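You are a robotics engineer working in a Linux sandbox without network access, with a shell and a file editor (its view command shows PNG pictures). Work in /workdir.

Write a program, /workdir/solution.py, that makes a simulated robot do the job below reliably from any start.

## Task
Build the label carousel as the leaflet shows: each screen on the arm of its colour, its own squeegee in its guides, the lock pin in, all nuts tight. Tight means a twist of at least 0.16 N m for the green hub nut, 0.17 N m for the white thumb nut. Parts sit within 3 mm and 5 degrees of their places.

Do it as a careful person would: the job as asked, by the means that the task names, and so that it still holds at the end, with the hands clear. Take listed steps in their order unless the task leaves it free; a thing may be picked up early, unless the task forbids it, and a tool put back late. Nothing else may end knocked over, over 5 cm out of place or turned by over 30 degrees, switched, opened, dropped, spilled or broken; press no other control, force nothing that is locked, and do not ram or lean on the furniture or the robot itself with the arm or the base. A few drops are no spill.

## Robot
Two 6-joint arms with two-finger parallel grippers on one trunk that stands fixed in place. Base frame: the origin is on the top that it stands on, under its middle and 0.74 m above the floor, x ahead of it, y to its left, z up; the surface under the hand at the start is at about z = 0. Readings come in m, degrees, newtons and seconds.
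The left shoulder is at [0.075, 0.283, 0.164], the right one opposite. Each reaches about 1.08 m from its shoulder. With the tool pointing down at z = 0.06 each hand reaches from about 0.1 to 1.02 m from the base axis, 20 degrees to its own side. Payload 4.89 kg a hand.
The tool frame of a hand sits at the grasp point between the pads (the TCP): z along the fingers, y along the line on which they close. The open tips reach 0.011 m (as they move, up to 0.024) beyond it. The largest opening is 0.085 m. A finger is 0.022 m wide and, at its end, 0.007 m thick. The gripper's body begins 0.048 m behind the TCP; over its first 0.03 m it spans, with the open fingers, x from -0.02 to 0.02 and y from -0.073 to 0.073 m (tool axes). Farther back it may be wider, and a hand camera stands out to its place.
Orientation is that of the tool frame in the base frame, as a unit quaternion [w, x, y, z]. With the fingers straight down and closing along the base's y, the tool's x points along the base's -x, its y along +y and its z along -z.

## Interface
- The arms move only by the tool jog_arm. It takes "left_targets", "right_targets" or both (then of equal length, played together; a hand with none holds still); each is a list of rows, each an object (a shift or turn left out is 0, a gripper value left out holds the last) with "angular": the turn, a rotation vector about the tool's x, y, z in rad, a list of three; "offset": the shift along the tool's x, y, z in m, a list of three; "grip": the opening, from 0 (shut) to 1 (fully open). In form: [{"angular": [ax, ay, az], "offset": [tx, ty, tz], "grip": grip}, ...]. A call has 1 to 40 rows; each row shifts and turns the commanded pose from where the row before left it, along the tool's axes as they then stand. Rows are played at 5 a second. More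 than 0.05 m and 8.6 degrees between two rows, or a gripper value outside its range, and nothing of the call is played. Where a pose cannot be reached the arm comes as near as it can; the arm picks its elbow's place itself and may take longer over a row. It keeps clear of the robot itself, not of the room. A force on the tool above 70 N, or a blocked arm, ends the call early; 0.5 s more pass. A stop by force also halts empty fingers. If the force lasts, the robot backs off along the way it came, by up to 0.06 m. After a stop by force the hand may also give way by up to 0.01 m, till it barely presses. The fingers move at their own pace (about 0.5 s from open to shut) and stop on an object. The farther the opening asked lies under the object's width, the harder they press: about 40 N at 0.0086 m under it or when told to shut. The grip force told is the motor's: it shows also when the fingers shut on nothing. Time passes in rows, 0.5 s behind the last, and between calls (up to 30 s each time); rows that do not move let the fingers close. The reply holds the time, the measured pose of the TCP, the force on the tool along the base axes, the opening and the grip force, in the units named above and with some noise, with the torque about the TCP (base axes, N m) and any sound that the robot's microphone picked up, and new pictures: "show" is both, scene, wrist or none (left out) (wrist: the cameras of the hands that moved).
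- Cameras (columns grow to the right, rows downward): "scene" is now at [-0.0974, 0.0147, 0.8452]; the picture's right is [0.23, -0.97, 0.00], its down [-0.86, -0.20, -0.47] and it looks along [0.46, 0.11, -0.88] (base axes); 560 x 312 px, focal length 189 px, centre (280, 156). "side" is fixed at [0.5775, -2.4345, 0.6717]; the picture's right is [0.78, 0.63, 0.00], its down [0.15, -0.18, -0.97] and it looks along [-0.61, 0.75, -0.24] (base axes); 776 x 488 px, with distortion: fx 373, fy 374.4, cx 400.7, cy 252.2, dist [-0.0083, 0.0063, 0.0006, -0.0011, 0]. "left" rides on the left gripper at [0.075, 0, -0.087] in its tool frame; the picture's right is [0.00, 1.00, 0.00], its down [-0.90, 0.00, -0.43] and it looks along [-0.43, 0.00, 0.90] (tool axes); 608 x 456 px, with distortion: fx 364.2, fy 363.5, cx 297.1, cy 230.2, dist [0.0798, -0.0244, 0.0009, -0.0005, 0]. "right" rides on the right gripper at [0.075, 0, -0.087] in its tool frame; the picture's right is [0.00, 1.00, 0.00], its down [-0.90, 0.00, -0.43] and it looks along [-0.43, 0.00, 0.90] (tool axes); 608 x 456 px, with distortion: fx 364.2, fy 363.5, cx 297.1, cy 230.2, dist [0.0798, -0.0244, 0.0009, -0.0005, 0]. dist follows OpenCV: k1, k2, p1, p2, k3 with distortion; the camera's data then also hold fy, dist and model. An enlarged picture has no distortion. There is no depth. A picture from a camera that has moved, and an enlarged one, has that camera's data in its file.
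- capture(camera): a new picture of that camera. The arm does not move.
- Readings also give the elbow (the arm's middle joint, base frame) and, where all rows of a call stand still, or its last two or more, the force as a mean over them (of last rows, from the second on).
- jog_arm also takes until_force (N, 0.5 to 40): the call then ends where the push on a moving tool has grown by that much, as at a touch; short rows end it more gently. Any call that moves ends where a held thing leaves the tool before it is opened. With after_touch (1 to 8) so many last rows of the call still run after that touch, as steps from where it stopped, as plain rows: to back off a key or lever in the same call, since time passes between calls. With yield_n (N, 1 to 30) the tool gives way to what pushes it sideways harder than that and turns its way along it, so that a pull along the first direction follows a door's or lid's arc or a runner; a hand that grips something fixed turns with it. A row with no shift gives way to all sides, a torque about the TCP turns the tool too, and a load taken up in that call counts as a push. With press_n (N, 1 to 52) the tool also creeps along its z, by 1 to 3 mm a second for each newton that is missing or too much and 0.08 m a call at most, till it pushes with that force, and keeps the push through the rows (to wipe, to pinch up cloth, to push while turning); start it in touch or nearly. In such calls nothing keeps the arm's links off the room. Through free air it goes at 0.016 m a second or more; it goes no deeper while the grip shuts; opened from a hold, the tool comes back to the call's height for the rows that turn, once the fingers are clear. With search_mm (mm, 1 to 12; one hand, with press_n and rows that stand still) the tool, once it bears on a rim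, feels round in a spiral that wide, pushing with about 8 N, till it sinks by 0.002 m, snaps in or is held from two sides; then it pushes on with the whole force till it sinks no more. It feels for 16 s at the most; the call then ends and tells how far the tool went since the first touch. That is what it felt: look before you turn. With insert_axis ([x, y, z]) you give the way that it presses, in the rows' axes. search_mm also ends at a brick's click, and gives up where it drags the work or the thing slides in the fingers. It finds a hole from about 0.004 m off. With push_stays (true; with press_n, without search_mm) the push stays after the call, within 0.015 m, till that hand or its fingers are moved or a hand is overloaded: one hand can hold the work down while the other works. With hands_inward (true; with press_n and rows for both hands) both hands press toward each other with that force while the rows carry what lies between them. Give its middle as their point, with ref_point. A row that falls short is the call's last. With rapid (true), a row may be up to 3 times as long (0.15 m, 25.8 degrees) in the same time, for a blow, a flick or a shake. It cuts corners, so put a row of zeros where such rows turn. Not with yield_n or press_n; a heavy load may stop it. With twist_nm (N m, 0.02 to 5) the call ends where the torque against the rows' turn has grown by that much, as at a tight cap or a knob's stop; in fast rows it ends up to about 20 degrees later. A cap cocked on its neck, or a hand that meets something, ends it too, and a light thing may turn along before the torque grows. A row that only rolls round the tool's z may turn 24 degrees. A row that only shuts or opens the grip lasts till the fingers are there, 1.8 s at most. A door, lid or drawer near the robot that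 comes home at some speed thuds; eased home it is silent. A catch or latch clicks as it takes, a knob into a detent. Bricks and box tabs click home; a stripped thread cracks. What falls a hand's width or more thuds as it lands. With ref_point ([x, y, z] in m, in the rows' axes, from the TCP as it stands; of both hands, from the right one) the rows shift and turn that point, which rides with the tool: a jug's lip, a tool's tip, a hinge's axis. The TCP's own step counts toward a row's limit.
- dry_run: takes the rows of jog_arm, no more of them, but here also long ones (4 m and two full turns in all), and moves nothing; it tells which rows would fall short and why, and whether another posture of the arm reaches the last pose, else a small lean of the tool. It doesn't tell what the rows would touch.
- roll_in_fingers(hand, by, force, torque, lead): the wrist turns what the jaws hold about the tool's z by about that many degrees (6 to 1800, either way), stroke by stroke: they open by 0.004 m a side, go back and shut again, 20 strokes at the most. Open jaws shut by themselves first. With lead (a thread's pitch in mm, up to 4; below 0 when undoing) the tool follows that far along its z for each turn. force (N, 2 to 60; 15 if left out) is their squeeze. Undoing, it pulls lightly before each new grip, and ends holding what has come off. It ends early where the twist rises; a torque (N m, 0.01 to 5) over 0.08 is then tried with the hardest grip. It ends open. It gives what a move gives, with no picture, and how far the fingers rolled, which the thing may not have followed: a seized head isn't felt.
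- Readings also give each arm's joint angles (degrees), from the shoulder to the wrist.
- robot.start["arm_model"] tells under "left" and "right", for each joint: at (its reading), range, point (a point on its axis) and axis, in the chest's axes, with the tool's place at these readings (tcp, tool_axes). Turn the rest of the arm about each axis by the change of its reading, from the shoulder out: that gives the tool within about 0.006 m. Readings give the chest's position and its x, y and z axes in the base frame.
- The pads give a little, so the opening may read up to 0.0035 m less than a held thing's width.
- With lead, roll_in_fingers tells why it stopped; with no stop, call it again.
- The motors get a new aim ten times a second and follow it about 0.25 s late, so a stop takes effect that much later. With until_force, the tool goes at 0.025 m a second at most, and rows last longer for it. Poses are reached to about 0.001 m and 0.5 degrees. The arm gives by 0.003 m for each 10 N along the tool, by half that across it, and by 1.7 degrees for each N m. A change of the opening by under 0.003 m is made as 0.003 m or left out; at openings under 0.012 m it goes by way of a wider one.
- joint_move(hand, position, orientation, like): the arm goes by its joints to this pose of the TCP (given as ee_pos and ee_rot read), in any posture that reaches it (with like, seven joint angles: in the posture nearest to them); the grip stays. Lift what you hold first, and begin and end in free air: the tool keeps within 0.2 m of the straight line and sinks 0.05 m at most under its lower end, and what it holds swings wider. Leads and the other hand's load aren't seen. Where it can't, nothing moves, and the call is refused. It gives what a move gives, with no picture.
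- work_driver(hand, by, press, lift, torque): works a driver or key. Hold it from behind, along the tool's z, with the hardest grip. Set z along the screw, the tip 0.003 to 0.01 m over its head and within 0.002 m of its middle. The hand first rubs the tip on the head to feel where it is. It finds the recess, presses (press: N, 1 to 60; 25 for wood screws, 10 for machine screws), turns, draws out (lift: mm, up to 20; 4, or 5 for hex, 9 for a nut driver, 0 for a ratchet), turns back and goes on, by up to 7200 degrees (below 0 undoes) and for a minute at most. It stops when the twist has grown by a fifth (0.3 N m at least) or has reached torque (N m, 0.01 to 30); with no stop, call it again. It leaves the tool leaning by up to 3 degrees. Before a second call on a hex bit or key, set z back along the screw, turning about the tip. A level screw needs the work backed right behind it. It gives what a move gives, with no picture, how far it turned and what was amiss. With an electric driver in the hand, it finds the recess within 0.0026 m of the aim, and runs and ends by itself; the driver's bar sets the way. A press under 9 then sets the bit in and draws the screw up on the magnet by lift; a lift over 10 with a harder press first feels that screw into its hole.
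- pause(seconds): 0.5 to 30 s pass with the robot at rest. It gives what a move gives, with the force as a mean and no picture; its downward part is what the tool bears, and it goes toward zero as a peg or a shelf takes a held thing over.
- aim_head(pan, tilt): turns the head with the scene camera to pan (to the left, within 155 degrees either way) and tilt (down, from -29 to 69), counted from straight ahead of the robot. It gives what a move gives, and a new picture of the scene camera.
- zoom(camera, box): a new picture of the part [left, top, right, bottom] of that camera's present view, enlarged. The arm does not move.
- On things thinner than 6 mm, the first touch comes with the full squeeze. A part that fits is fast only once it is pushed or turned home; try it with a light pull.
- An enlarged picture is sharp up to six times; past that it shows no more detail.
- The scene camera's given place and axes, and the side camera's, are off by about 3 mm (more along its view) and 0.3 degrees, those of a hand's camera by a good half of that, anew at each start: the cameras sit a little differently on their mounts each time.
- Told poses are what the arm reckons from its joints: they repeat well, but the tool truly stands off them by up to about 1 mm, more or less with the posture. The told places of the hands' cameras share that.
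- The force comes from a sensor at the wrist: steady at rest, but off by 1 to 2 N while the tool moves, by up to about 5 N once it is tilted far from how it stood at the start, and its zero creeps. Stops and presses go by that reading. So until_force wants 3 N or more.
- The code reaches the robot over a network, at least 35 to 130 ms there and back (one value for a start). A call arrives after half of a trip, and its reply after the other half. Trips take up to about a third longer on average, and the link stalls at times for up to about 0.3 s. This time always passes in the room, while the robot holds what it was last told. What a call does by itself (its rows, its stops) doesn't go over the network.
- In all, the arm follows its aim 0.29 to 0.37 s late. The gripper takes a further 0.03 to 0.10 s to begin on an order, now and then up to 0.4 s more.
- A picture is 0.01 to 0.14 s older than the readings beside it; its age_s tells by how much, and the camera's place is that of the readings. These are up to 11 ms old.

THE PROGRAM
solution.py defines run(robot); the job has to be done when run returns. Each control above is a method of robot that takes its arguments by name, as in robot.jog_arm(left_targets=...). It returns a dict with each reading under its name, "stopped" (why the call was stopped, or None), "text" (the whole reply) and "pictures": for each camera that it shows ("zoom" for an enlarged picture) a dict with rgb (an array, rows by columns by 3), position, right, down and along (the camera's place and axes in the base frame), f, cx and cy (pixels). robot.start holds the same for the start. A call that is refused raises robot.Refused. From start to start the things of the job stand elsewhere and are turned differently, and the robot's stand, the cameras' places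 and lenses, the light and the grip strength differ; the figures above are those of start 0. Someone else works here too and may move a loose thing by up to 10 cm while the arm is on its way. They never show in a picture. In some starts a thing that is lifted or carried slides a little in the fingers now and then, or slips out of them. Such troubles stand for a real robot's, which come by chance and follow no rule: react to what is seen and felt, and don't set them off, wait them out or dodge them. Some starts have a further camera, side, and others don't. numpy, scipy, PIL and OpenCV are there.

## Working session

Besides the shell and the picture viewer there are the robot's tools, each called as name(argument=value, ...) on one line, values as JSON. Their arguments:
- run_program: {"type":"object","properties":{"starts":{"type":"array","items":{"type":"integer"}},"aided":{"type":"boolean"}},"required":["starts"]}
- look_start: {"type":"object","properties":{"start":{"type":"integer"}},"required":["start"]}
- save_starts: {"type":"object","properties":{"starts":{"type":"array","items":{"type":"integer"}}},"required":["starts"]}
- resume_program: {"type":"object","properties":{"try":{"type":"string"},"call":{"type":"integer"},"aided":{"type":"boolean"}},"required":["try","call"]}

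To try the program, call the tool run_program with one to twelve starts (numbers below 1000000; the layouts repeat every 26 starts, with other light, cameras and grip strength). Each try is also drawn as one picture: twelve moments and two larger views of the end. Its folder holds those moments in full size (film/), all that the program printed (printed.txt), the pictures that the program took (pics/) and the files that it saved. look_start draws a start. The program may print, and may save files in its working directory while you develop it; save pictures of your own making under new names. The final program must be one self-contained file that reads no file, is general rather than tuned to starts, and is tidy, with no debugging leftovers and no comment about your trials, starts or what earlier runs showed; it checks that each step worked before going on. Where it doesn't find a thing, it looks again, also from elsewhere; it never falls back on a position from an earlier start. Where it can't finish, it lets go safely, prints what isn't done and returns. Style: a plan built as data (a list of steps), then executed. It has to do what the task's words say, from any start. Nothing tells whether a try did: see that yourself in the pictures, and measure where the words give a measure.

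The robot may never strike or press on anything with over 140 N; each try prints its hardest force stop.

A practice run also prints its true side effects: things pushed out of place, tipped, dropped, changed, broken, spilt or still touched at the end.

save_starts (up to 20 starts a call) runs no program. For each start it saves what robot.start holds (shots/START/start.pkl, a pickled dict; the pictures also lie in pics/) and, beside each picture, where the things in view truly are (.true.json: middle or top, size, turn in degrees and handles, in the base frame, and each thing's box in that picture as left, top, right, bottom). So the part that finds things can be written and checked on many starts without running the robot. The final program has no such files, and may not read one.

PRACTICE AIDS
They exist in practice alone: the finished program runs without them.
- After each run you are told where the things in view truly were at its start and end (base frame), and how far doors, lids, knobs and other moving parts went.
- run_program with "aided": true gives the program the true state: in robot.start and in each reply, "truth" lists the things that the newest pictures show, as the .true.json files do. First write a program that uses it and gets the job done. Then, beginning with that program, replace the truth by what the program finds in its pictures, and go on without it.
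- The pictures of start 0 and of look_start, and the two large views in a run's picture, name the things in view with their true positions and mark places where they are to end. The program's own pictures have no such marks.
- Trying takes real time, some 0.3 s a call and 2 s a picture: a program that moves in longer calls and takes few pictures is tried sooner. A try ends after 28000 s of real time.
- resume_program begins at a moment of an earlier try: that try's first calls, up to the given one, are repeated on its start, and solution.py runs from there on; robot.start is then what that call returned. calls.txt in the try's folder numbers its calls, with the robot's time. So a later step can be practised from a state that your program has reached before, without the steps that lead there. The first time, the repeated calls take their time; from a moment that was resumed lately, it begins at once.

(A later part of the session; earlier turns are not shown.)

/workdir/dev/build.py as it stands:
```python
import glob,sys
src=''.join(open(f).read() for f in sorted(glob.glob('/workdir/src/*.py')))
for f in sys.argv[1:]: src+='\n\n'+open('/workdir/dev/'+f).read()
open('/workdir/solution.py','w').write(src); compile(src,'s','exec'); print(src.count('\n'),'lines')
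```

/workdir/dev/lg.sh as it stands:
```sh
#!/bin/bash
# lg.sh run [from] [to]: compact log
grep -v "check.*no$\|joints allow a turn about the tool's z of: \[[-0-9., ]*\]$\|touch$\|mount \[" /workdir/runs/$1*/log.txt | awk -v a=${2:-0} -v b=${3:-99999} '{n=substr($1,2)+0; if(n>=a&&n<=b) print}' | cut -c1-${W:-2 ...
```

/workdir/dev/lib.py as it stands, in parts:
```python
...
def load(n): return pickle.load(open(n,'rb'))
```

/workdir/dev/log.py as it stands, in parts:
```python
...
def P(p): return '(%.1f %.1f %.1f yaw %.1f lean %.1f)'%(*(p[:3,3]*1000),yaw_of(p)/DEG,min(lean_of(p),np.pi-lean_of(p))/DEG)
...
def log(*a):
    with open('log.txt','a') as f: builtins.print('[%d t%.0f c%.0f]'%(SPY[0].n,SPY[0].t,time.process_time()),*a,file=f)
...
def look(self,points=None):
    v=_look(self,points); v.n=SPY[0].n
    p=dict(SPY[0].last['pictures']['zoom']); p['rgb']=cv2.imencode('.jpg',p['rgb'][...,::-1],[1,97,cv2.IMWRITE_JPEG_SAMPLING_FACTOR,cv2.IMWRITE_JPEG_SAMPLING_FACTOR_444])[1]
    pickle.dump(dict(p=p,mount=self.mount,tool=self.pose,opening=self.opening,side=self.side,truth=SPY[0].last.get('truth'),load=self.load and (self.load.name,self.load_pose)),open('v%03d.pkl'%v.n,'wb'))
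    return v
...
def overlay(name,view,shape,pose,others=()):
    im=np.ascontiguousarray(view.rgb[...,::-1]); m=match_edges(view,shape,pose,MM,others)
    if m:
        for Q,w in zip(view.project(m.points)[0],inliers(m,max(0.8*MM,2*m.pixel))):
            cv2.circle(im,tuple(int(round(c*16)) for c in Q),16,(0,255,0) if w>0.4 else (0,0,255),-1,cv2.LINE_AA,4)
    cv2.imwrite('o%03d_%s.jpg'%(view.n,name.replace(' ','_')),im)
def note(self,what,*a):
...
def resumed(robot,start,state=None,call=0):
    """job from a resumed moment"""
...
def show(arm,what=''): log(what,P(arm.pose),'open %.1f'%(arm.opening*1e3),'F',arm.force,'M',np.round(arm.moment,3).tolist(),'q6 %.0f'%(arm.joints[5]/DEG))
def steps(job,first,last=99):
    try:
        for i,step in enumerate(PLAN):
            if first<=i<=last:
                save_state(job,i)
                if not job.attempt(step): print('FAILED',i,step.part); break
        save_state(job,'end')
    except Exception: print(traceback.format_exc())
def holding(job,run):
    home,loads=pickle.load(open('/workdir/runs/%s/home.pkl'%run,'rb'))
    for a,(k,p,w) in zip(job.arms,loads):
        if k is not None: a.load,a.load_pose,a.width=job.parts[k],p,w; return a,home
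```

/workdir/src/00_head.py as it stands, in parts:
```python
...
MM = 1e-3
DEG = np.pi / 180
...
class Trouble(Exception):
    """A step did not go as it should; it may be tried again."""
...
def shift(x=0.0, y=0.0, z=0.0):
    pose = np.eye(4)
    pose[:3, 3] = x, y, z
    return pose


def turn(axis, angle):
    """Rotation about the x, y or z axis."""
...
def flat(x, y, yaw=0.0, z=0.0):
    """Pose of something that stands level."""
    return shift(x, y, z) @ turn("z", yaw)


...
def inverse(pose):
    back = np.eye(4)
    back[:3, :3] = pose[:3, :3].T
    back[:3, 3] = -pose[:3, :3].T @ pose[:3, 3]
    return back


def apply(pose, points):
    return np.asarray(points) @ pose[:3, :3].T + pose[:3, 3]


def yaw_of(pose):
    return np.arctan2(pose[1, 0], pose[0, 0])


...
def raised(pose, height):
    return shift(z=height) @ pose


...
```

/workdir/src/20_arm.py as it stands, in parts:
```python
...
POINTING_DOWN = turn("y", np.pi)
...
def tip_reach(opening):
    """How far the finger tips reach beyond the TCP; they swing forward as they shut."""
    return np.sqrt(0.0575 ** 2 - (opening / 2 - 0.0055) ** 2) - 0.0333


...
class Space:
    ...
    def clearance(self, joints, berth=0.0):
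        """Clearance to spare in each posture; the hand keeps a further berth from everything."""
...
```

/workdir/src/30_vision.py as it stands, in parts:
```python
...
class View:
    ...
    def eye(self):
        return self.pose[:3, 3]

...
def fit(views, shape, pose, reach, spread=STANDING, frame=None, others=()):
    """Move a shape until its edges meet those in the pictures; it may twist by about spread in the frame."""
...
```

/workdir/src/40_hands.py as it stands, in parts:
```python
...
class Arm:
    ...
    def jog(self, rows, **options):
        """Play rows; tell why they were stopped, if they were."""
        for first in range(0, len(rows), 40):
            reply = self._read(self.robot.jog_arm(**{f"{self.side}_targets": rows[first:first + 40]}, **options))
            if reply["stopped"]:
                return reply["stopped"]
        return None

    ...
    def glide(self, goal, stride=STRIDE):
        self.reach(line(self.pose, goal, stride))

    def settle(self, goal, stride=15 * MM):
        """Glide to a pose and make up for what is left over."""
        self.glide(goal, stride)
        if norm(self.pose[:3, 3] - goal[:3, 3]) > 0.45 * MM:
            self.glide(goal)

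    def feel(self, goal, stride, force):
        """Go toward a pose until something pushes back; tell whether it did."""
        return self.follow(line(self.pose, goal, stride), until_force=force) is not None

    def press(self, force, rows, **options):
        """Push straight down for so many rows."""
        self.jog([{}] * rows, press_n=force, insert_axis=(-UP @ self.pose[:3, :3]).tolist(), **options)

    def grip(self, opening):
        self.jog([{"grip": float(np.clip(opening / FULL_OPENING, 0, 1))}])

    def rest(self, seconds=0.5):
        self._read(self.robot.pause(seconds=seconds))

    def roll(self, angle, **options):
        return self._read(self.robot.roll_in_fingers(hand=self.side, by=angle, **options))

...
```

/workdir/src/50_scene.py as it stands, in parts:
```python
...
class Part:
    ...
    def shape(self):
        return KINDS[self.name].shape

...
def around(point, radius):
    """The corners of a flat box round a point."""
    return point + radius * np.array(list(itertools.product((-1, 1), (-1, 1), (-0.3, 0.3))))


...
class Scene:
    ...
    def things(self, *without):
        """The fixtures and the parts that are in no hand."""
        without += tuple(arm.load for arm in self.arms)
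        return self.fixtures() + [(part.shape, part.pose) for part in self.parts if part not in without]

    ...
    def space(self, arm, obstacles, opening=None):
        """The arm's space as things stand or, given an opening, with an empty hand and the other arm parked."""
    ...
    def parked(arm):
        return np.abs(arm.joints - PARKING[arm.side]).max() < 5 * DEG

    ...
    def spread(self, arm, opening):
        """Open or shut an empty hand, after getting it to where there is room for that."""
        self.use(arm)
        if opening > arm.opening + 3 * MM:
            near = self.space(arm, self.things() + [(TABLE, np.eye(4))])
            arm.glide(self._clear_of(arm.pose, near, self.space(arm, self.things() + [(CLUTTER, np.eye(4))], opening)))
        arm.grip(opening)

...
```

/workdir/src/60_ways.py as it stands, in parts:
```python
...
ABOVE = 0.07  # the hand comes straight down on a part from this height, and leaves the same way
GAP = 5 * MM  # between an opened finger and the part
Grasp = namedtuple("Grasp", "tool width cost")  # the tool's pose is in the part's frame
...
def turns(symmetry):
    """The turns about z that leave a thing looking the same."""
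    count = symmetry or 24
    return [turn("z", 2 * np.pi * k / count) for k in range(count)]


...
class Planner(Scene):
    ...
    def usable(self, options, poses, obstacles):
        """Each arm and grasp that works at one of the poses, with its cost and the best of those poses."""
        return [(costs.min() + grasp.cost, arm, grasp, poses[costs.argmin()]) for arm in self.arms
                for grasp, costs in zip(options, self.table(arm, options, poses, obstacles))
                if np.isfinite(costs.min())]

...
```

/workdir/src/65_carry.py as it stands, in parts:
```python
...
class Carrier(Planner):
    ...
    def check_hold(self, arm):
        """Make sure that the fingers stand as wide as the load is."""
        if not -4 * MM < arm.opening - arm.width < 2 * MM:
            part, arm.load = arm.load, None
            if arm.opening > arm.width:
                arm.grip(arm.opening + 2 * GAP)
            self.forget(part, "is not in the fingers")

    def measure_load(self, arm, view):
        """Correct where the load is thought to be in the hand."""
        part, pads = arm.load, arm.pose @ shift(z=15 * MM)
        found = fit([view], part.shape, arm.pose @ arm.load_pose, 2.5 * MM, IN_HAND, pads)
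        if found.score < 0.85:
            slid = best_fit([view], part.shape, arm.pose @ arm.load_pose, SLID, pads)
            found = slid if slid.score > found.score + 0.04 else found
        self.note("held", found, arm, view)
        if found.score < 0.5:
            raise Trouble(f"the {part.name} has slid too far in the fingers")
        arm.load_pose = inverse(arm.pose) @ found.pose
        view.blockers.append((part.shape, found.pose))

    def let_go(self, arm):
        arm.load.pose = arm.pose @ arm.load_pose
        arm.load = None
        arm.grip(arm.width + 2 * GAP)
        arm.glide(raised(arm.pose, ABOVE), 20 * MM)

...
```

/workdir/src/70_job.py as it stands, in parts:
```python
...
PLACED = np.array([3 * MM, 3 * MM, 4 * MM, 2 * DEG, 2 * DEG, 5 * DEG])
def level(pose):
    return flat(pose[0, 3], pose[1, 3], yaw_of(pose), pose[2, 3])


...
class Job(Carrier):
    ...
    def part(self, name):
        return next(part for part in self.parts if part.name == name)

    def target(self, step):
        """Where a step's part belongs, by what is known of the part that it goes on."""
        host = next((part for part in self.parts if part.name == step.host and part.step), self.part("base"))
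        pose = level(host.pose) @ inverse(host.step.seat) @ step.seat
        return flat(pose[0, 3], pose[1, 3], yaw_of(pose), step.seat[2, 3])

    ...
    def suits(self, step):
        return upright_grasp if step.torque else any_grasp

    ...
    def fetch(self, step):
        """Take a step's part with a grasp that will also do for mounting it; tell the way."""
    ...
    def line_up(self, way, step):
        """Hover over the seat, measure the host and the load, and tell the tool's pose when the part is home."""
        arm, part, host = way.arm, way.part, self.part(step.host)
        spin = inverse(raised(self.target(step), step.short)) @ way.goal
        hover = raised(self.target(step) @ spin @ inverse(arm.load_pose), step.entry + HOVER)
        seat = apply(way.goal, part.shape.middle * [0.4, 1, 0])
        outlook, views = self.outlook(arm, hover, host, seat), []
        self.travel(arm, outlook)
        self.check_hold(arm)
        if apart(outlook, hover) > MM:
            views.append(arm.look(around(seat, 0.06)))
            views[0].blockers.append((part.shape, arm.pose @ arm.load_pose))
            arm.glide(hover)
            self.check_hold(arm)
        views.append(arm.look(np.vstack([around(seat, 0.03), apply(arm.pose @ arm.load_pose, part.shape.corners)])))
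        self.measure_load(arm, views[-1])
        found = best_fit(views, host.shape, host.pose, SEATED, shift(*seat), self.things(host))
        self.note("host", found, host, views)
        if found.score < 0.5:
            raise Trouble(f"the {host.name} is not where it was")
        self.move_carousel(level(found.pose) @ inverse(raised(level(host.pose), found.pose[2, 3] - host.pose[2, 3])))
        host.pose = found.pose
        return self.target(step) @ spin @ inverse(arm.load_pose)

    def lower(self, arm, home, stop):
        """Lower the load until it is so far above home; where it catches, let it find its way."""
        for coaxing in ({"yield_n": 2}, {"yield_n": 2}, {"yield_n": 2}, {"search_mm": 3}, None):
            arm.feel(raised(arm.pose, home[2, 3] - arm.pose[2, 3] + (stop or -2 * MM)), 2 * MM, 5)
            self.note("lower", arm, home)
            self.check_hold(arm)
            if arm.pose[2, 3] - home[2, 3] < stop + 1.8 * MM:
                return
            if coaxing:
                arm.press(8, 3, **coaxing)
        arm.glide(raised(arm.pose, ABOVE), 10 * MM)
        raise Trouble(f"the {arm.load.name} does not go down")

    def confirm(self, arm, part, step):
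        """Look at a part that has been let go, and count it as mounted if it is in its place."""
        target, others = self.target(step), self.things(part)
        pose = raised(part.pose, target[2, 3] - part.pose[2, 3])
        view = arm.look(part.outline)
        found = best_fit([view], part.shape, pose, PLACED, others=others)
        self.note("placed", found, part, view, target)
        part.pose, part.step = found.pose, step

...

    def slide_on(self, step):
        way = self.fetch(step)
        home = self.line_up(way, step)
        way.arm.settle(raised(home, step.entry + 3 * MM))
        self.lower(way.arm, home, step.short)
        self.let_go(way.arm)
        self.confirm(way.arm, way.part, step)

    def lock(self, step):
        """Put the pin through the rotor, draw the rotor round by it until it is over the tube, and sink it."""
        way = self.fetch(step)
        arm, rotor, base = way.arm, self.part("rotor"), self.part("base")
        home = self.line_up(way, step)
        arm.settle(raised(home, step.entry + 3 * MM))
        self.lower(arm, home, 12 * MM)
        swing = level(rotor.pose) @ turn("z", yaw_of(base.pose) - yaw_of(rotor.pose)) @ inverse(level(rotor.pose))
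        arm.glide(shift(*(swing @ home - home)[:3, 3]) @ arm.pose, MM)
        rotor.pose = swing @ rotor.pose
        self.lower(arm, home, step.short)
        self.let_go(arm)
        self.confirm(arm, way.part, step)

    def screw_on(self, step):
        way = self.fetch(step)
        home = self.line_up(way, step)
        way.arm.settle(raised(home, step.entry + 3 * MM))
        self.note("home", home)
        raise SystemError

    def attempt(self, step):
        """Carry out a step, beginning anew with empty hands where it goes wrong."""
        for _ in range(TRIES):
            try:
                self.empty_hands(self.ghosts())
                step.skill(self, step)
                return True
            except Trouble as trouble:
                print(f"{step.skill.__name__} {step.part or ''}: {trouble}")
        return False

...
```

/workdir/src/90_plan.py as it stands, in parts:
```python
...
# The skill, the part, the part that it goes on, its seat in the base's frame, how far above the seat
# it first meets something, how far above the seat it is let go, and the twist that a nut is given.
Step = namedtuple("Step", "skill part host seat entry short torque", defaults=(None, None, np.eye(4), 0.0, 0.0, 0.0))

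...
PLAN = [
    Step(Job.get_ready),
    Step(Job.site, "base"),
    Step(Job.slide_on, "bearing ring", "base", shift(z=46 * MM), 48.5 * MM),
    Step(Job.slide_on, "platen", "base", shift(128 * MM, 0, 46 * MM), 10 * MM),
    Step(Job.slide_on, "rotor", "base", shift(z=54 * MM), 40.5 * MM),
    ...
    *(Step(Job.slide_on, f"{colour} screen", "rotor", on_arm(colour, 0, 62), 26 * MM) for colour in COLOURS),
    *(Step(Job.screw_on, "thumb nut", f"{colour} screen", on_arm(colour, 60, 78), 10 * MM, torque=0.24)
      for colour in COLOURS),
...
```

resume_program(try="011_start0", call=207)

```text
start 0: the program ran to its end; ended at 610 s after 11 calls; force stops 0; side effects: none; picture: runs/013_start0/film.png
truly, at the start (base frame, m): carousel base middle [0.339, 0.26, 0.047], turned -90.0 degrees; white platen middle [0.379, 0.152, 0.006], turned -81.0 degrees; four-armed rotor middle [0.4, 0.498, 0.017], turned -90.0 degrees; white collar middle [0.621, -0.036, 0.004], turned 137.0 degrees; yellow screen middle [0.523, 0.124, 0.014], turned 3.0 degrees; small yellow squeegee middle [0.517, -0.019, 0.033], turned -90.0 degrees; red screen middle [0.27, 0.367, 0.014], turned 90.0 degrees; small red squeegee middle [0.449, -0.019, 0.033], turned -90.0 degrees; blue screen middle [0.528, 0.404, 0.014], turned 179.0 degrees; small blue squeegee middle [0.551, -0.019, 0.033], turned -90.0 degrees; black screen middle [0.275, 0.117, 0.014], turned 0.0 degrees; small black squeegee middle [0.483, -0.019, 0.033], turned -90.0 degrees; orange lock pin middle [0.556, 0.262, 0.007], turned 24.0 degrees; green hub nut middle [0.14, 0.128, 0.008], turned 28.0 degrees; white thumb nut middle [0.54, -0.114, 0.008], turned 53.0 degrees; carousel leaflet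 middle [0.692, 0.26, 0.133], turned -90.0 degrees
truly, at the end (base frame, m): carousel base middle [0.339, 0.259, 0.047], turned -90.0 degrees; white platen middle [0.272, 0.26, 0.052], turned -90.0 degrees; four-armed rotor middle [0.4, 0.259, 0.071], turned -90.0 degrees; white collar middle [0.4, 0.259, 0.078], turned -161.0 degrees; yellow screen middle [0.523, 0.124, 0.014], turned 3.0 degrees; small yellow squeegee middle [0.517, -0.019, 0.033], turned -90.0 degrees; red screen middle [0.27, 0.367, 0.014], turned 90.0 degrees; small red squeegee middle [0.449, -0.019, 0.033], turned -90.0 degrees; blue screen middle [0.528, 0.404, 0.014], turned 179.0 degrees; small blue squeegee middle [0.551, -0.019, 0.033], turned -90.0 degrees; black screen middle [0.275, 0.117, 0.014], turned 0.0 degrees; small black squeegee middle [0.483, -0.019, 0.033], turned -90.0 degrees; orange lock pin middle [0.374, 0.234, 0.068], turned -130.0 degrees; green hub nut middle [0.4, 0.259, 0.091], turned 11.0 degrees; carousel leaflet middle [0.692, 0.26, 0.133], turned -90.0 degrees; exposure tube middle [0.415, -0.09, 0.02], turned -90.0 degrees
```

```bash
cd /workdir; W=600 dev/lg.sh 013
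```

```text
[208 t464 c1] start off [-0.04  0.14 15.67] (399.5 259.7 125.0 yaw -120.1 lean 0.7) open 34.0 F [-0.7 -0.3  0.4] M [0.04, -0.1, 0.02] q6 -6
[209 t466 c1] touch off [-0.14  0.04  8.27] (399.4 259.6 117.6 yaw -119.6 lean 0.8) open 34.0 F [-0.5 -0.1  0.5] M [-0.02, 0.0, 0.02] q6 -7
[210 t468 c1] rest off [-0.14  0.04  8.27] (399.4 259.6 117.6 yaw -119.6 lean 0.9) open 34.0 F [-0.3 -0.1  0.4] M [0.02, -0.02, 0.02] q6 -7
[211 t486 c1]      > roll_in_fingers {'hand': 'right', 'by': 180, 'lead': 1.25, 'torque': 0.23} fingers rolled: 180.0 | strokes: 3
[211 t486 c1] rolled off [-0.34 -0.56  7.57] (399.2 259.0 116.9 yaw -119.9 lean 0.7) open 50.7 F [ 0.  -0.6  0.2] M [0.08, 0.01, 0.01] q6 -7
[211 t486 c1] ['head pan, tilt: [13.2, 62.0]', 'fingers rolled: 180.0', 'strokes: 3']
[213 t504 c1]      > roll_in_fingers {'hand': 'right', 'by': 180, 'lead': 1.25, 'torque': 0.23} fingers rolled: 180.0 | strokes: 3
[213 t504 c1] rolled off [-0.34 -0.46  7.17] (399.2 259.1 116.5 yaw -120.1 lean 1.2) open 50.7 F [0.  0.5 0.6] M [-0.07, 0.01, 0.0] q6 -7
[213 t504 c1] ['head pan, tilt: [13.2, 62.0]', 'fingers rolled: 180.0', 'strokes: 3']
[215 t557 c1]      > roll_in_fingers {'hand': 'right', 'by': 720, 'lead': 1.25, 'torque': 0.23} fingers rolled: 720.0 | strokes: 6
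[215 t557 c1] rolled off [-0.44 -0.36  4.77] (399.1 259.2 114.1 yaw -120.0 lean 1.8) open 50.7 F [-0.3 -0.3 -0.2] M [0.03, -0.06, 0.01] q6 -6
[215 t557 c1] ['head pan, tilt: [13.2, 62.0]', 'fingers rolled: 720.0', 'strokes: 6']
[217 t610 c1]      > roll_in_fingers {'hand': 'right', 'by': 720, 'lead': 1.25, 'torque': 0.23} fingers rolled: 720.0 | strokes: 6
[217 t610 c1] rolled off [-0.34 -0.96  2.87] (399.2 258.6 112.2 yaw -119.7 lean 2.8) open 50.7 F [-0.5  0.   0.2] M [0.01, -0.07, 0.0] q6 -7
[217 t610 c1] ['head pan, tilt: [13.2, 62.0]', 'fingers rolled: 720.0', 'strokes: 6']
```

```bash
cd /workdir && cat > dev/x.py <<'E'
def run(robot):
    robot,job=resumed(robot,0,'011_start0/state_home.pkl',207); arm,home=holding(job,'011_start0')
    def s(w): show(arm,w+' off %s'%((arm.pose[:3,3]-home[:3,3])*1e3))
    nut=arm.load; seat=home@arm.load_pose
    def see(i):
        v=arm.look(around(apply(seat,[0,0,0.01]),0.035)); f=fit([v],nut.shape,raised(seat,arm.pose[2,3]-home[2,3]),2.5*MM,PLACED); log('nut',P(f.pose),'%.2f'%f.score); overlay('nut',v,nut.shape,f.pose)
    arm.feel(raised(home,0.004),1*MM,4); s('touch')
    left=(arm.pose[2,3]-home[2,3]-0.001)/0.00125*2*np.pi
    axis=flat(*seat[:2,3])
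    while left>0.3:
        a=min(left,165*DEG-arm.joints[5]); n=int(a/(23*DEG))+1
        st=arm.jog([{'angular':[0,0,a/n],'offset':[0,0,0.00125*a/n/2/np.pi]}]*n+[{}],twist_nm=0.12); s('stroke %.0f %s'%(a/DEG,st)); left-=a
        arm.grip(arm.width+8*MM)
        a=arm.joints[5]+(165*DEG if left>0.3 else 0); n=int(abs(a)/(23*DEG))+1
        arm.jog([{'angular':[0,0,-a/n]}]*n+[{}]); s('back'); see(0)
        if left>0.3: arm.grip(arm.width-3*MM); s('regrip')
    for i in range(3):
        r=arm.roll(720,lead=1.25,torque=0.23); s('rolled'); see(i)
        if 'rolled: 720' not in r['text']: break
    log({k:v for k,v in r.items() if not k.startswith(('left','right','text','chest','pic'))})
    arm.grip(arm.width-10*MM); arm.rest(); s('gripped')
    for i in range(8):
        arm.jog([{'angular':[0,0,0.3*DEG]},{},{},{}]); s('twist')
        if abs(arm.moment[2])>0.25: break
    arm.grip(arm.width+10*MM); see(9)
E
python3 dev/build.py log.py x.py
```

```text
1743 lines
```

resume_program(try="011_start0", call=207)

```text
start 0: the program ran to its end; ended at 570 s after 43 calls; force stops 0; side effects: none; picture: runs/014_start0/film.png
truly, at the start (base frame, m): carousel base middle [0.339, 0.26, 0.047], turned -90.0 degrees; white platen middle [0.379, 0.152, 0.006], turned -81.0 degrees; four-armed rotor middle [0.4, 0.498, 0.017], turned -90.0 degrees; white collar middle [0.621, -0.036, 0.004], turned 137.0 degrees; yellow screen middle [0.523, 0.124, 0.014], turned 3.0 degrees; small yellow squeegee middle [0.517, -0.019, 0.033], turned -90.0 degrees; red screen middle [0.27, 0.367, 0.014], turned 90.0 degrees; small red squeegee middle [0.449, -0.019, 0.033], turned -90.0 degrees; blue screen middle [0.528, 0.404, 0.014], turned 179.0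 degrees; small blue squeegee middle [0.551, -0.019, 0.033], turned -90.0 degrees; black screen middle [0.275, 0.117, 0.014], turned 0.0 degrees; small black squeegee middle [0.483, -0.019, 0.033], turned -90.0 degrees; orange lock pin middle [0.556, 0.262, 0.007], turned 24.0 degrees; green hub nut middle [0.14, 0.128, 0.008], turned 28.0 degrees; white thumb nut middle [0.54, -0.114, 0.008], turned 53.0 degrees; carousel leaflet middle [0.692, 0.26, 0.133], turned -90.0 degrees
truly, at the end (base frame, m): carousel base middle [0.339, 0.26, 0.047], turned -90.0 degrees; white platen middle [0.272, 0.26, 0.052], turned -90.0 degrees; four-armed rotor middle [0.4, 0.259, 0.071], turned -90.0 degrees; white collar middle [0.4, 0.26, 0.078], turned -161.0 degrees; yellow screen middle [0.523, 0.124, 0.014], turned 3.0 degrees; small yellow squeegee middle [0.517, -0.019, 0.033], turned -90.0 degrees; red screen middle [0.27, 0.367, 0.014], turned 90.0 degrees; small red squeegee middle [0.449, -0.019, 0.033], turned -90.0 degrees; blue screen middle [0.528, 0.404, 0.014], turned 179.0 degrees; small blue squeegee middle [0.551, -0.019, 0.033], turned -90.0 degrees; black screen middle [0.275, 0.117, 0.014], turned 0.0 degrees; small black squeegee middle [0.483, -0.019, 0.033], turned -90.0 degrees; orange lock pin middle [0.374, 0.234, 0.068], turned -130.0 degrees; green hub nut middle [0.4, 0.259, 0.09], turned 18.0 degrees; white thumb nut middle [0.54, -0.114, 0.008], turned 53.0 degrees; white thumb nut middle [0.122, -0.058, 0.008], turned -161.0 degrees
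```

```bash
cd /workdir; W=400 dev/lg.sh 014
```

```text
[208 t465 c1] touch off [-0.14 -0.16  7.97] (399.4 259.4 117.3 yaw -119.7 lean 0.6) open 34.0 F [-1.  -0.3  0.1] M [0.03, -0.09, 0.01] q6 -7
[209 t468 c1] stroke 172 None off [-0.24  0.14  7.47] (399.3 259.7 116.8 yaw 68.6 lean 0.6) open 34.0 F [-0.7  0.4 -0.7] M [-0.05, -0.05, 0.04] q6 165
[211 t474 c1] back off [0.26 0.04 7.37] (399.8 259.6 116.7 yaw 38.2 lean 0.5) open 42.2 F [-0.5 -0.1  0.2] M [0.01, -0.07, 0.0] q6 -165
[212 t474 c1] nut (400.0 259.8 89.5 yaw 60.6 lean 0.6) 0.94
[213 t475 c1] regrip off [0.26 0.04 7.37] (399.8 259.6 116.7 yaw 38.1 lean 0.6) open 32.6 F [-0.6  0.2 -0.3] M [-0.03, -0.06, 0.0] q6 -165
[214 t480 c1] stroke 330 None off [-0.24 -0.16  6.07] (399.3 259.4 115.4 yaw 68.2 lean 0.4) open 32.3 F [-0.2  0.   0.8] M [-0.02, -0.03, 0.04] q6 165
[216 t485 c1] back off [ 0.16 -0.06  5.97] (399.7 259.5 115.3 yaw 38.4 lean 0.7) open 42.5 F [-1.1 -1.   0. ] M [0.14, -0.15, -0.01] q6 -165
[217 t485 c1] nut (399.9 259.8 88.3 yaw 60.6 lean 0.4) 0.95
[218 t487 c1] regrip off [ 0.06 -0.06  5.97] (399.6 259.5 115.3 yaw 38.4 lean 0.6) open 33.3 F [-1.1 -0.8  0.1] M [0.11, -0.15, -0.01] q6 -165
[219 t492 c1]      > jog_arm {'twist_nm': 0.12} stopped in row 16 (right hand): the held thing left the tool; the commanded pose is now the measured one
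[219 t492 c1] stroke 330 stopped in row 16 (right hand): the held thing left the tool; the commanded pose is now the measured one off [0.26 0.54 4.17] (399.8 260.1 113.5 yaw 74.2 lean 0.6) open 33.7 F [-0.1  0.1  0.7] M [0.01, -0.04, -0.01] q6 159
[221 t497 c1] back off [0.36 0.64 3.87] (399.9 260.2 113.2 yaw 38.4 lean 0.6) open 42.2 F [-0.6 -0.4  0.4] M [0.05, -0.08, 0.0] q6 -165
[222 t497 c1] nut (400.0 259.6 87.2 yaw 60.6 lean 0.5) 0.94
[223 t498 c1] regrip off [0.56 0.34 4.07] (400.1 259.9 113.4 yaw 38.3 lean 0.5) open 34.0 F [ 2.4 -2.5  0.4] M [0.02, -0.11, 0.02] q6 -165
[224 t502 c1] stroke 330 None off [0.26 0.44 2.87] (399.8 260.0 112.2 yaw 68.2 lean 0.5) open 34.0 F [1.  0.1 0.7] M [-0.03, -0.01, 0.03] q6 165
[226 t508 c1] back off [0.26 0.54 2.57] (399.8 260.1 111.9 yaw 37.9 lean 0.6) open 42.2 F [-0.9 -0.8 -0.2] M [0.12, -0.14, 0.0] q6 -165
[227 t508 c1] nut (400.3 259.4 86.1 yaw 60.6 lean 0.3) 0.95
[228 t509 c1] regrip off [0.46 0.24 2.67] (400.0 259.8 112.0 yaw 37.9 lean 0.6) open 32.3 F [ 0.4 -2.   0.3] M [0.08, -0.1, 0.03] q6 -165
[229 t513 c1] stroke 330 None off [0.56 1.14 1.47] (400.1 260.7 110.8 yaw 68.2 lean 0.4) open 31.6 F [ 1.5 -1.   0.7] M [0.1, -0.04, 0.03] q6 165
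[231 t518 c1] back off [0.36 1.34 1.27] (399.9 260.9 110.6 yaw 38.5 lean 0.6) open 42.5 F [-0.4 -0.2 -0.3] M [0.04, -0.07, 0.01] q6 -165
[232 t518 c1] nut (400.2 259.5 84.9 yaw 60.6 lean 0.3) 0.94
[233 t520 c1] regrip off [0.96 0.74 1.47] (400.5 260.3 110.8 yaw 38.4 lean 0.5) open 33.7 F [ 3.2  1.1 -0.4] M [-0.03, 0.0, 0.01] q6 -165
[234 t524 c1] stroke 330 None off [0.16 0.34 0.27] (399.7 259.9 109.6 yaw 68.4 lean 0.2) open 33.3 F [-0.4 -4.3  2.5] M [0.02, -0.04, 0.04] q6 165
[236 t529 c1] back off [-0.14  0.74 -0.63] (399.4 260.3 108.7 yaw 38.1 lean 0.6) open 42.5 F [-0.6 -0.3 -0.6] M [0.04, -0.08, 0.0] q6 -165
[237 t529 c1] nut (400.0 259.6 83.8 yaw 60.6 lean 0.2) 0.95
[238 t531 c1] regrip off [ 0.66  0.44 -0.63] (400.2 260.0 108.7 yaw 37.9 lean 0.2) open 34.0 F [ 0.6 -3.4 -0.1] M [-0.06, -0.05, 0.01] q6 -165
[239 t534 c1] stroke 186 None off [-0.44 -0.46 -1.13] (399.1 259.1 108.2 yaw -148.0 lean 0.2) open 34.0 F [-2.4 -4.3  0.9] M [-0.27, -0.06, 0.05] q6 21
[241 t536 c1] back off [ 0.46  0.94 -1.13] (400.0 260.5 108.2 yaw -126.3 lean 0.3) open 42.2 F [-0.5 -0.4 -0.4] M [0.06, -0.08, 0.01] q6 -0
[242 t536 c1] nut (399.3 259.7 83.1 yaw 60.6 lean 0.5) 0.91
[243 t563 c1]      > roll_in_fingers {'hand': 'right', 'by': 720, 'lead': 1.25, 'torque': 0.23} fingers rolled: 170.0 | strokes: 4 | stopped: the twist at the wrist rose to the torque asked for
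[243 t563 c1] rolled off [ 0.06 -0.16 -1.63] (399.6 259.4 107.7 yaw -139.4 lean 1.0) open 47.6 F [-0.5 -0.3 -0.3] M [0.04, -0.07, -0.01] q6 13
[244 t563 c2] nut (399.4 259.7 82.6 yaw 60.6 lean 0.2) 0.94
[244 t563 c2] {'stopped': 'the twist at the wrist rose to the torque asked for', 't': 562.7, 'head pan, tilt': [13.2, 62.0], 'fingers rolled': 170.0, 'strokes': 4}
[246 t565 c2] gripped off [ 0.06 -0.16 -1.33] (399.6 259.4 108.0 yaw -139.5 lean 1.1) open 31.6 F [-0.7  0.2 -0.4] M [-0.03, -0.09, -0.02] q6 13
[247 t567 c2] twist off [ 0.06 -0.16 -1.33] (399.6 259.4 108.0 yaw -139.5 lean 1.1) open 31.6 F [-0.7  0.  -0.4] M [0.0, -0.09, -0.02] q6 13
[248 t568 c2] twist off [ 0.06 -0.16 -1.33] (399.6 259.4 108.0 yaw -139.6 lean 0.9) open 31.6 F [-0.6  0.  -0.7] M [-0.01, -0.09, 0.26] q6 13
[250 t570 c2] nut (399.5 259.4 82.6 yaw 60.6 lean 0.1) 0.94
```

```bash
cd /workdir && for r in runs/011* runs/013* runs/014* runs/010*; do echo $r $(ls -lt --time-style=+%T $r | awk 'NR>1{print $6}' | sort | sed -n '1p;$p'); done; ls -l --time-style=+%T runs/011_start0 | awk '{print $6,$7}' | grep "state_\|v002\|solution\|film" | sort; head -5 runs/014_start0/calls.txt | cut -c1-200; cat runs/014_start0/calls.txt | wc -l; nproc; uptime
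```

```text
runs/011_start0 00:00:00 03:05:50
runs/013_start0 00:00:00 03:31:12
runs/014_start0 00:00:00 03:37:28
runs/010_start1 00:00:00 02:15:40
runs/010_start13 00:00:00 02:16:53
runs/010_start14 00:00:00 02:16:23
runs/010_start17 00:00:00 02:16:50
runs/010_start18 00:00:00 02:16:53
runs/010_start19 00:00:00 02:24:30
runs/010_start2 00:00:00 02:17:15
runs/010_start4 00:00:00 02:15:57
runs/010_start6 00:00:00 02:16:53
runs/010_start8 00:00:00 02:15:58
00:00:00 film.png
02:54:20 solution.py
02:54:21 state_0.pkl
02:54:24 v002.pkl
02:55:32 state_1.pkl
02:56:39 state_2.pkl
02:57:28 state_3.pkl
02:58:21 state_4.pkl
02:59:27 state_5.pkl
03:00:12 state_6.pkl
03:04:24 state_7.pkl
03:05:11 state_home.pkl
03:05:50 film
1 3.3 s jog_arm
2 3.4 s zoom
3 10.8 s jog_arm
4 15.4 s jog_arm
5 15.6 s zoom
250
2
 03:42:35 up  5:37,  0 users,  load average: 0.09, 0.05, 0.03
```

```bash
cd /workdir && python3 - <<'E'
def sub(f,a,b,c=1):
    s=open(f).read(); assert a in s,(f,a); open(f,'w').write(s.replace(a,b,c))
f='src/70_job.py'
s=open(f).read()
a=s.index('    def lower(self'); b=s.index('    def confirm(')
s=s[:a]+'''    def lower(self, arm, home, aim, enough):
        """Lower the load toward a height over home; where it catches higher than enough, let it find its way."""
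        for coaxing in ({"yield_n": 2}, {"search_mm": 3}, {"yield_n": 2}, None):
            arm.feel(raised(arm.pose, home[2, 3] + aim - arm.pose[2, 3]), 3 * MM, 5)
            self.note("lower", arm, home)
            self.check_hold(arm)
            if arm.pose[2, 3] - home[2, 3] < enough:
                return
            if coaxing:
                arm.press(8, 3, **coaxing)
        arm.glide(raised(arm.pose, ABOVE), 10 * MM)
        raise Trouble(f"the {arm.load.name} does not go down")

    def push_home(self, part, step):
        """Press a part into its seat with the tips of the shut fingers."""
        tips = Grasp(shift(z=part.shape.high[2] + tip_reach(0)) @ POINTING_DOWN, 0, 0)
        seated = raised(level(part.pose), step.seat[2, 3] - part.pose[2, 3])
        choices = self.usable([tips], [seated @ spin for spin in turns(0)], self.things(part))
        if not choices:
            raise Trouble(f"the {part.name} cannot be reached")
        _, arm, _, pose = min(choices, key=lambda choice: choice[0] + 0.5 * self.parked(choice[1]))
        tool = pose @ tips.tool
        self.spread(arm, 0)
        self.travel(arm, raised(tool, 18 * MM))
        arm.feel(tool, 3 * MM, 5)
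        for force in (15, 30, 40, 50):
            arm.press(force, 6)
            self.note("lower", arm, tool)
            if arm.pose[2, 3] - tool[2, 3] < 0.6 * MM and force > 15:
                break
        part.pose = raised(seated, arm.pose[2, 3] - tool[2, 3])
        arm.glide(raised(tool, ABOVE))
        arm.grip(40 * MM)
        return arm

    def run_down(self, arm, stud, pitch, travel):
        """Turn the held nut so far down its stud, in long strokes of the wrist; the fingers end open."""
        rolls = np.arange(-165, 166, 10) * DEG
        postures = np.c_[np.tile(arm.joints[:5], (len(rolls), 1)), rolls]
        blocked = self.space(arm, [], arm.width + 2 * GAP).clearance(postures) <= 0
        first = max(rolls[blocked & (rolls < arm.joints[5])] + 10 * DEG, default=rolls[0])
        last = min(rolls[blocked & (rolls > arm.joints[5])] - 10 * DEG, default=rolls[-1])
        height = arm.pose[2, 3]
        while True:
            angle = np.clip(last - arm.joints[5], 0, travel / pitch * 2 * np.pi)
            stopped = arm.spin(angle, pitch, twist_nm=0.12)
            self.note("spin", angle / DEG, stopped, arm.moment, arm.force)
            travel, height = (length - pitch * angle / (2 * np.pi) for length in (travel, height))
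            arm.grip(arm.width + 2 * GAP)
            done = stopped or travel < 0.1 * pitch
            arm.spin(((first + last) / 2 if done else first) - arm.joints[5])
            arm.glide(flat(*stud, yaw_of(arm.pose) + np.pi, height) @ POINTING_DOWN)
            if done:
                return
            arm.grip(arm.width - 6 * MM)

'''+s[b:]
a=s.index('    def slide_on('); b=s.index('    def attempt(')
s=s[:a]+'''    def slide_on(self, step):
        way = self.fetch(step)
        home = self.line_up(way, step)
        self.lower(way.arm, home, step.short or -2 * MM, step.short + 1.8 * MM)
        self.let_go(way.arm)
        self.confirm(way.arm, way.part, step)

    def lock(self, step):
        """Put the pin through the rotor, draw the rotor round by it until it is over the tube, and press it in."""
        way = self.fetch(step)
        arm, rotor, base = way.arm, self.part("rotor"), self.part("base")
        home = self.line_up(way, step)
        self.lower(arm, home, 12 * MM, 14 * MM)
        swing = level(rotor.pose) @ turn("z", yaw_of(base.pose) - yaw_of(rotor.pose)) @ inverse(level(rotor.pose))
        arm.glide(shift(*(swing @ home - home)[:3, 3]) @ arm.pose, MM)
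        rotor.pose = swing @ rotor.pose
        self.lower(arm, home, step.short, 8.3 * MM)
        self.let_go(arm)
        way.part.pose = raised(self.target(step), step.short)
        self.confirm(self.push_home(way.part, step), way.part, step)

    def screw_on(self, step):
        way = self.fetch(step)
        arm, nut, (pitch, torque) = way.arm, way.part, step.thread
        home = self.line_up(way, step)
        self.lower(arm, home, step.entry - 7 * MM, step.entry - 2 * MM)
        arm.load = None
        nut.pose = self.target(step)
        self.run_down(arm, nut.pose[:2, 3], pitch, arm.pose[2, 3] - home[2, 3] - 1.2 * MM)
        for _ in range(4):
            if arm.roll(720, lead=pitch / MM, torque=torque)["stopped"]:
                break
        arm.glide(raised(arm.pose, ABOVE), 20 * MM)
        self.confirm(arm, nut, step)

'''+s[b:]
s=s.replace('''        return self.target(step) @ spin @ inverse(arm.load_pose)
''','''        home = self.target(step) @ spin @ inverse(arm.load_pose)
        arm.settle(raised(home, step.entry + 3 * MM))
        return home
''').replace('step.torque else','step.thread else')
open(f,'w').write(s)
sub('src/90_plan.py','short torque", defaults=(None, None, np.eye(4), 0.0, 0.0, 0.0))','short thread", defaults=(None, None, np.eye(4), 0.0, 0.0, None))')
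sub('src/90_plan.py','and the twist that a nut is given',"and a nut's pitch and twist")
sub('src/90_plan.py','torque=0.23','thread=(1.25 * MM, 0.24)')
sub('src/90_plan.py','torque=0.24','thread=(MM, 0.25)')
sub('src/40_hands.py','''    def roll(self''','''    def spin(self, angle, pitch=0.0, **options):
        """Turn the hand about its axis, along a thread of the given pitch."""
        count = int(abs(angle) / (23 * DEG)) + 1
        row = {"angular": [0, 0, angle / count], "offset": [0, 0, pitch * angle / count / (2 * np.pi)]}
        return self.jog([row] * count + [{}], **options)

    def roll(self''')
sub('src/65_carry.py','found.score + 0.04','found.score + 0.08')
E
cat > dev/x.py <<'E'
def run(robot):
    robot,job=resumed(robot,0,'011_start0/state_home.pkl',250); arm=job.arms[0]
    nut=job.part('hub nut'); nut.step=PLAN[7]; nut.pose=job.target(PLAN[7])
    arm.glide(raised(arm.pose,ABOVE))
    pin=job.part('lock pin'); job.confirm(job.push_home(pin,PLAN[6]),pin,PLAN[6])
    steps(job,8)
E
python3 dev/build.py log.py x.py
```

```text
1781 lines
```

resume_program(try="014_start0", call=250)

```text
start 0: the program ran to its end; ended at 1511 s after 370 calls; force stops 0; side effects: none; picture: runs/015_start0/film.png
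truly, at the start (base frame, m): carousel base middle [0.339, 0.26, 0.047], turned -90.0 degrees; white platen middle [0.379, 0.152, 0.006], turned -81.0 degrees; four-armed rotor middle [0.4, 0.498, 0.017], turned -90.0 degrees; white collar middle [0.621, -0.036, 0.004], turned 137.0 degrees; yellow screen middle [0.523, 0.124, 0.014], turned 3.0 degrees; small yellow squeegee middle [0.517, -0.019, 0.033], turned -90.0 degrees; red screen middle [0.27, 0.367, 0.014], turned 90.0 degrees; small red squeegee middle [0.449, -0.019, 0.033], turned -90.0 degrees; blue screen middle [0.528, 0.404, 0.014], turned 179.0 degrees; small blue squeegee middle [0.551, -0.019, 0.033], turned -90.0 degrees; black screen middle [0.275, 0.117, 0.014], turned 0.0 degrees; small black squeegee middle [0.483, -0.019, 0.033], turned -90.0 degrees; orange lock pin middle [0.556, 0.262, 0.007], turned 24.0 degrees; green hub nut middle [0.14, 0.128, 0.008], turned 28.0 degrees; white thumb nut middle [0.54, -0.114, 0.008], turned 53.0 degrees; carousel leaflet middle [0.692, 0.26, 0.133], turned -90.0 degrees
truly, at the end (base frame, m): carousel base middle [0.339, 0.26, 0.047], turned -90.0 degrees; white platen middle [0.273, 0.26, 0.052], turned -89.0 degrees; four-armed rotor middle [0.4, 0.259, 0.071], turned -89.0 degrees; white collar middle [0.4, 0.259, 0.078], turned -161.0 degrees; yellow screen middle [0.296, 0.258, 0.076], turned -89.0 degrees; small yellow squeegee middle [0.241, 0.258, 0.091], turned -89.0 degrees; red screen middle [0.399, 0.155, 0.076], turned -1.0 degrees; small red squeegee middle [0.399, 0.1, 0.091], turned 179.0 degrees; blue screen middle [0.504, 0.262, 0.076], turned 91.0 degrees; small blue squeegee middle [0.56, 0.264, 0.091], turned -88.0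 degrees; black screen middle [0.398, 0.364, 0.076], turned -179.0 degrees; small black squeegee middle [0.397, 0.42, 0.091], turned 1.0 degrees; orange lock pin middle [0.374, 0.234, 0.062], turned -133.0 degrees; green hub nut middle [0.4, 0.259, 0.09], turned 18.0 degrees; white thumb nut middle [0.34, 0.259, 0.085], turned 85.0 degrees; white thumb nut middle [0.399, 0.319, 0.085], turned 137.0 degrees
[545] slide_on yellow squeegee: the yellow squeegee does not go down
```

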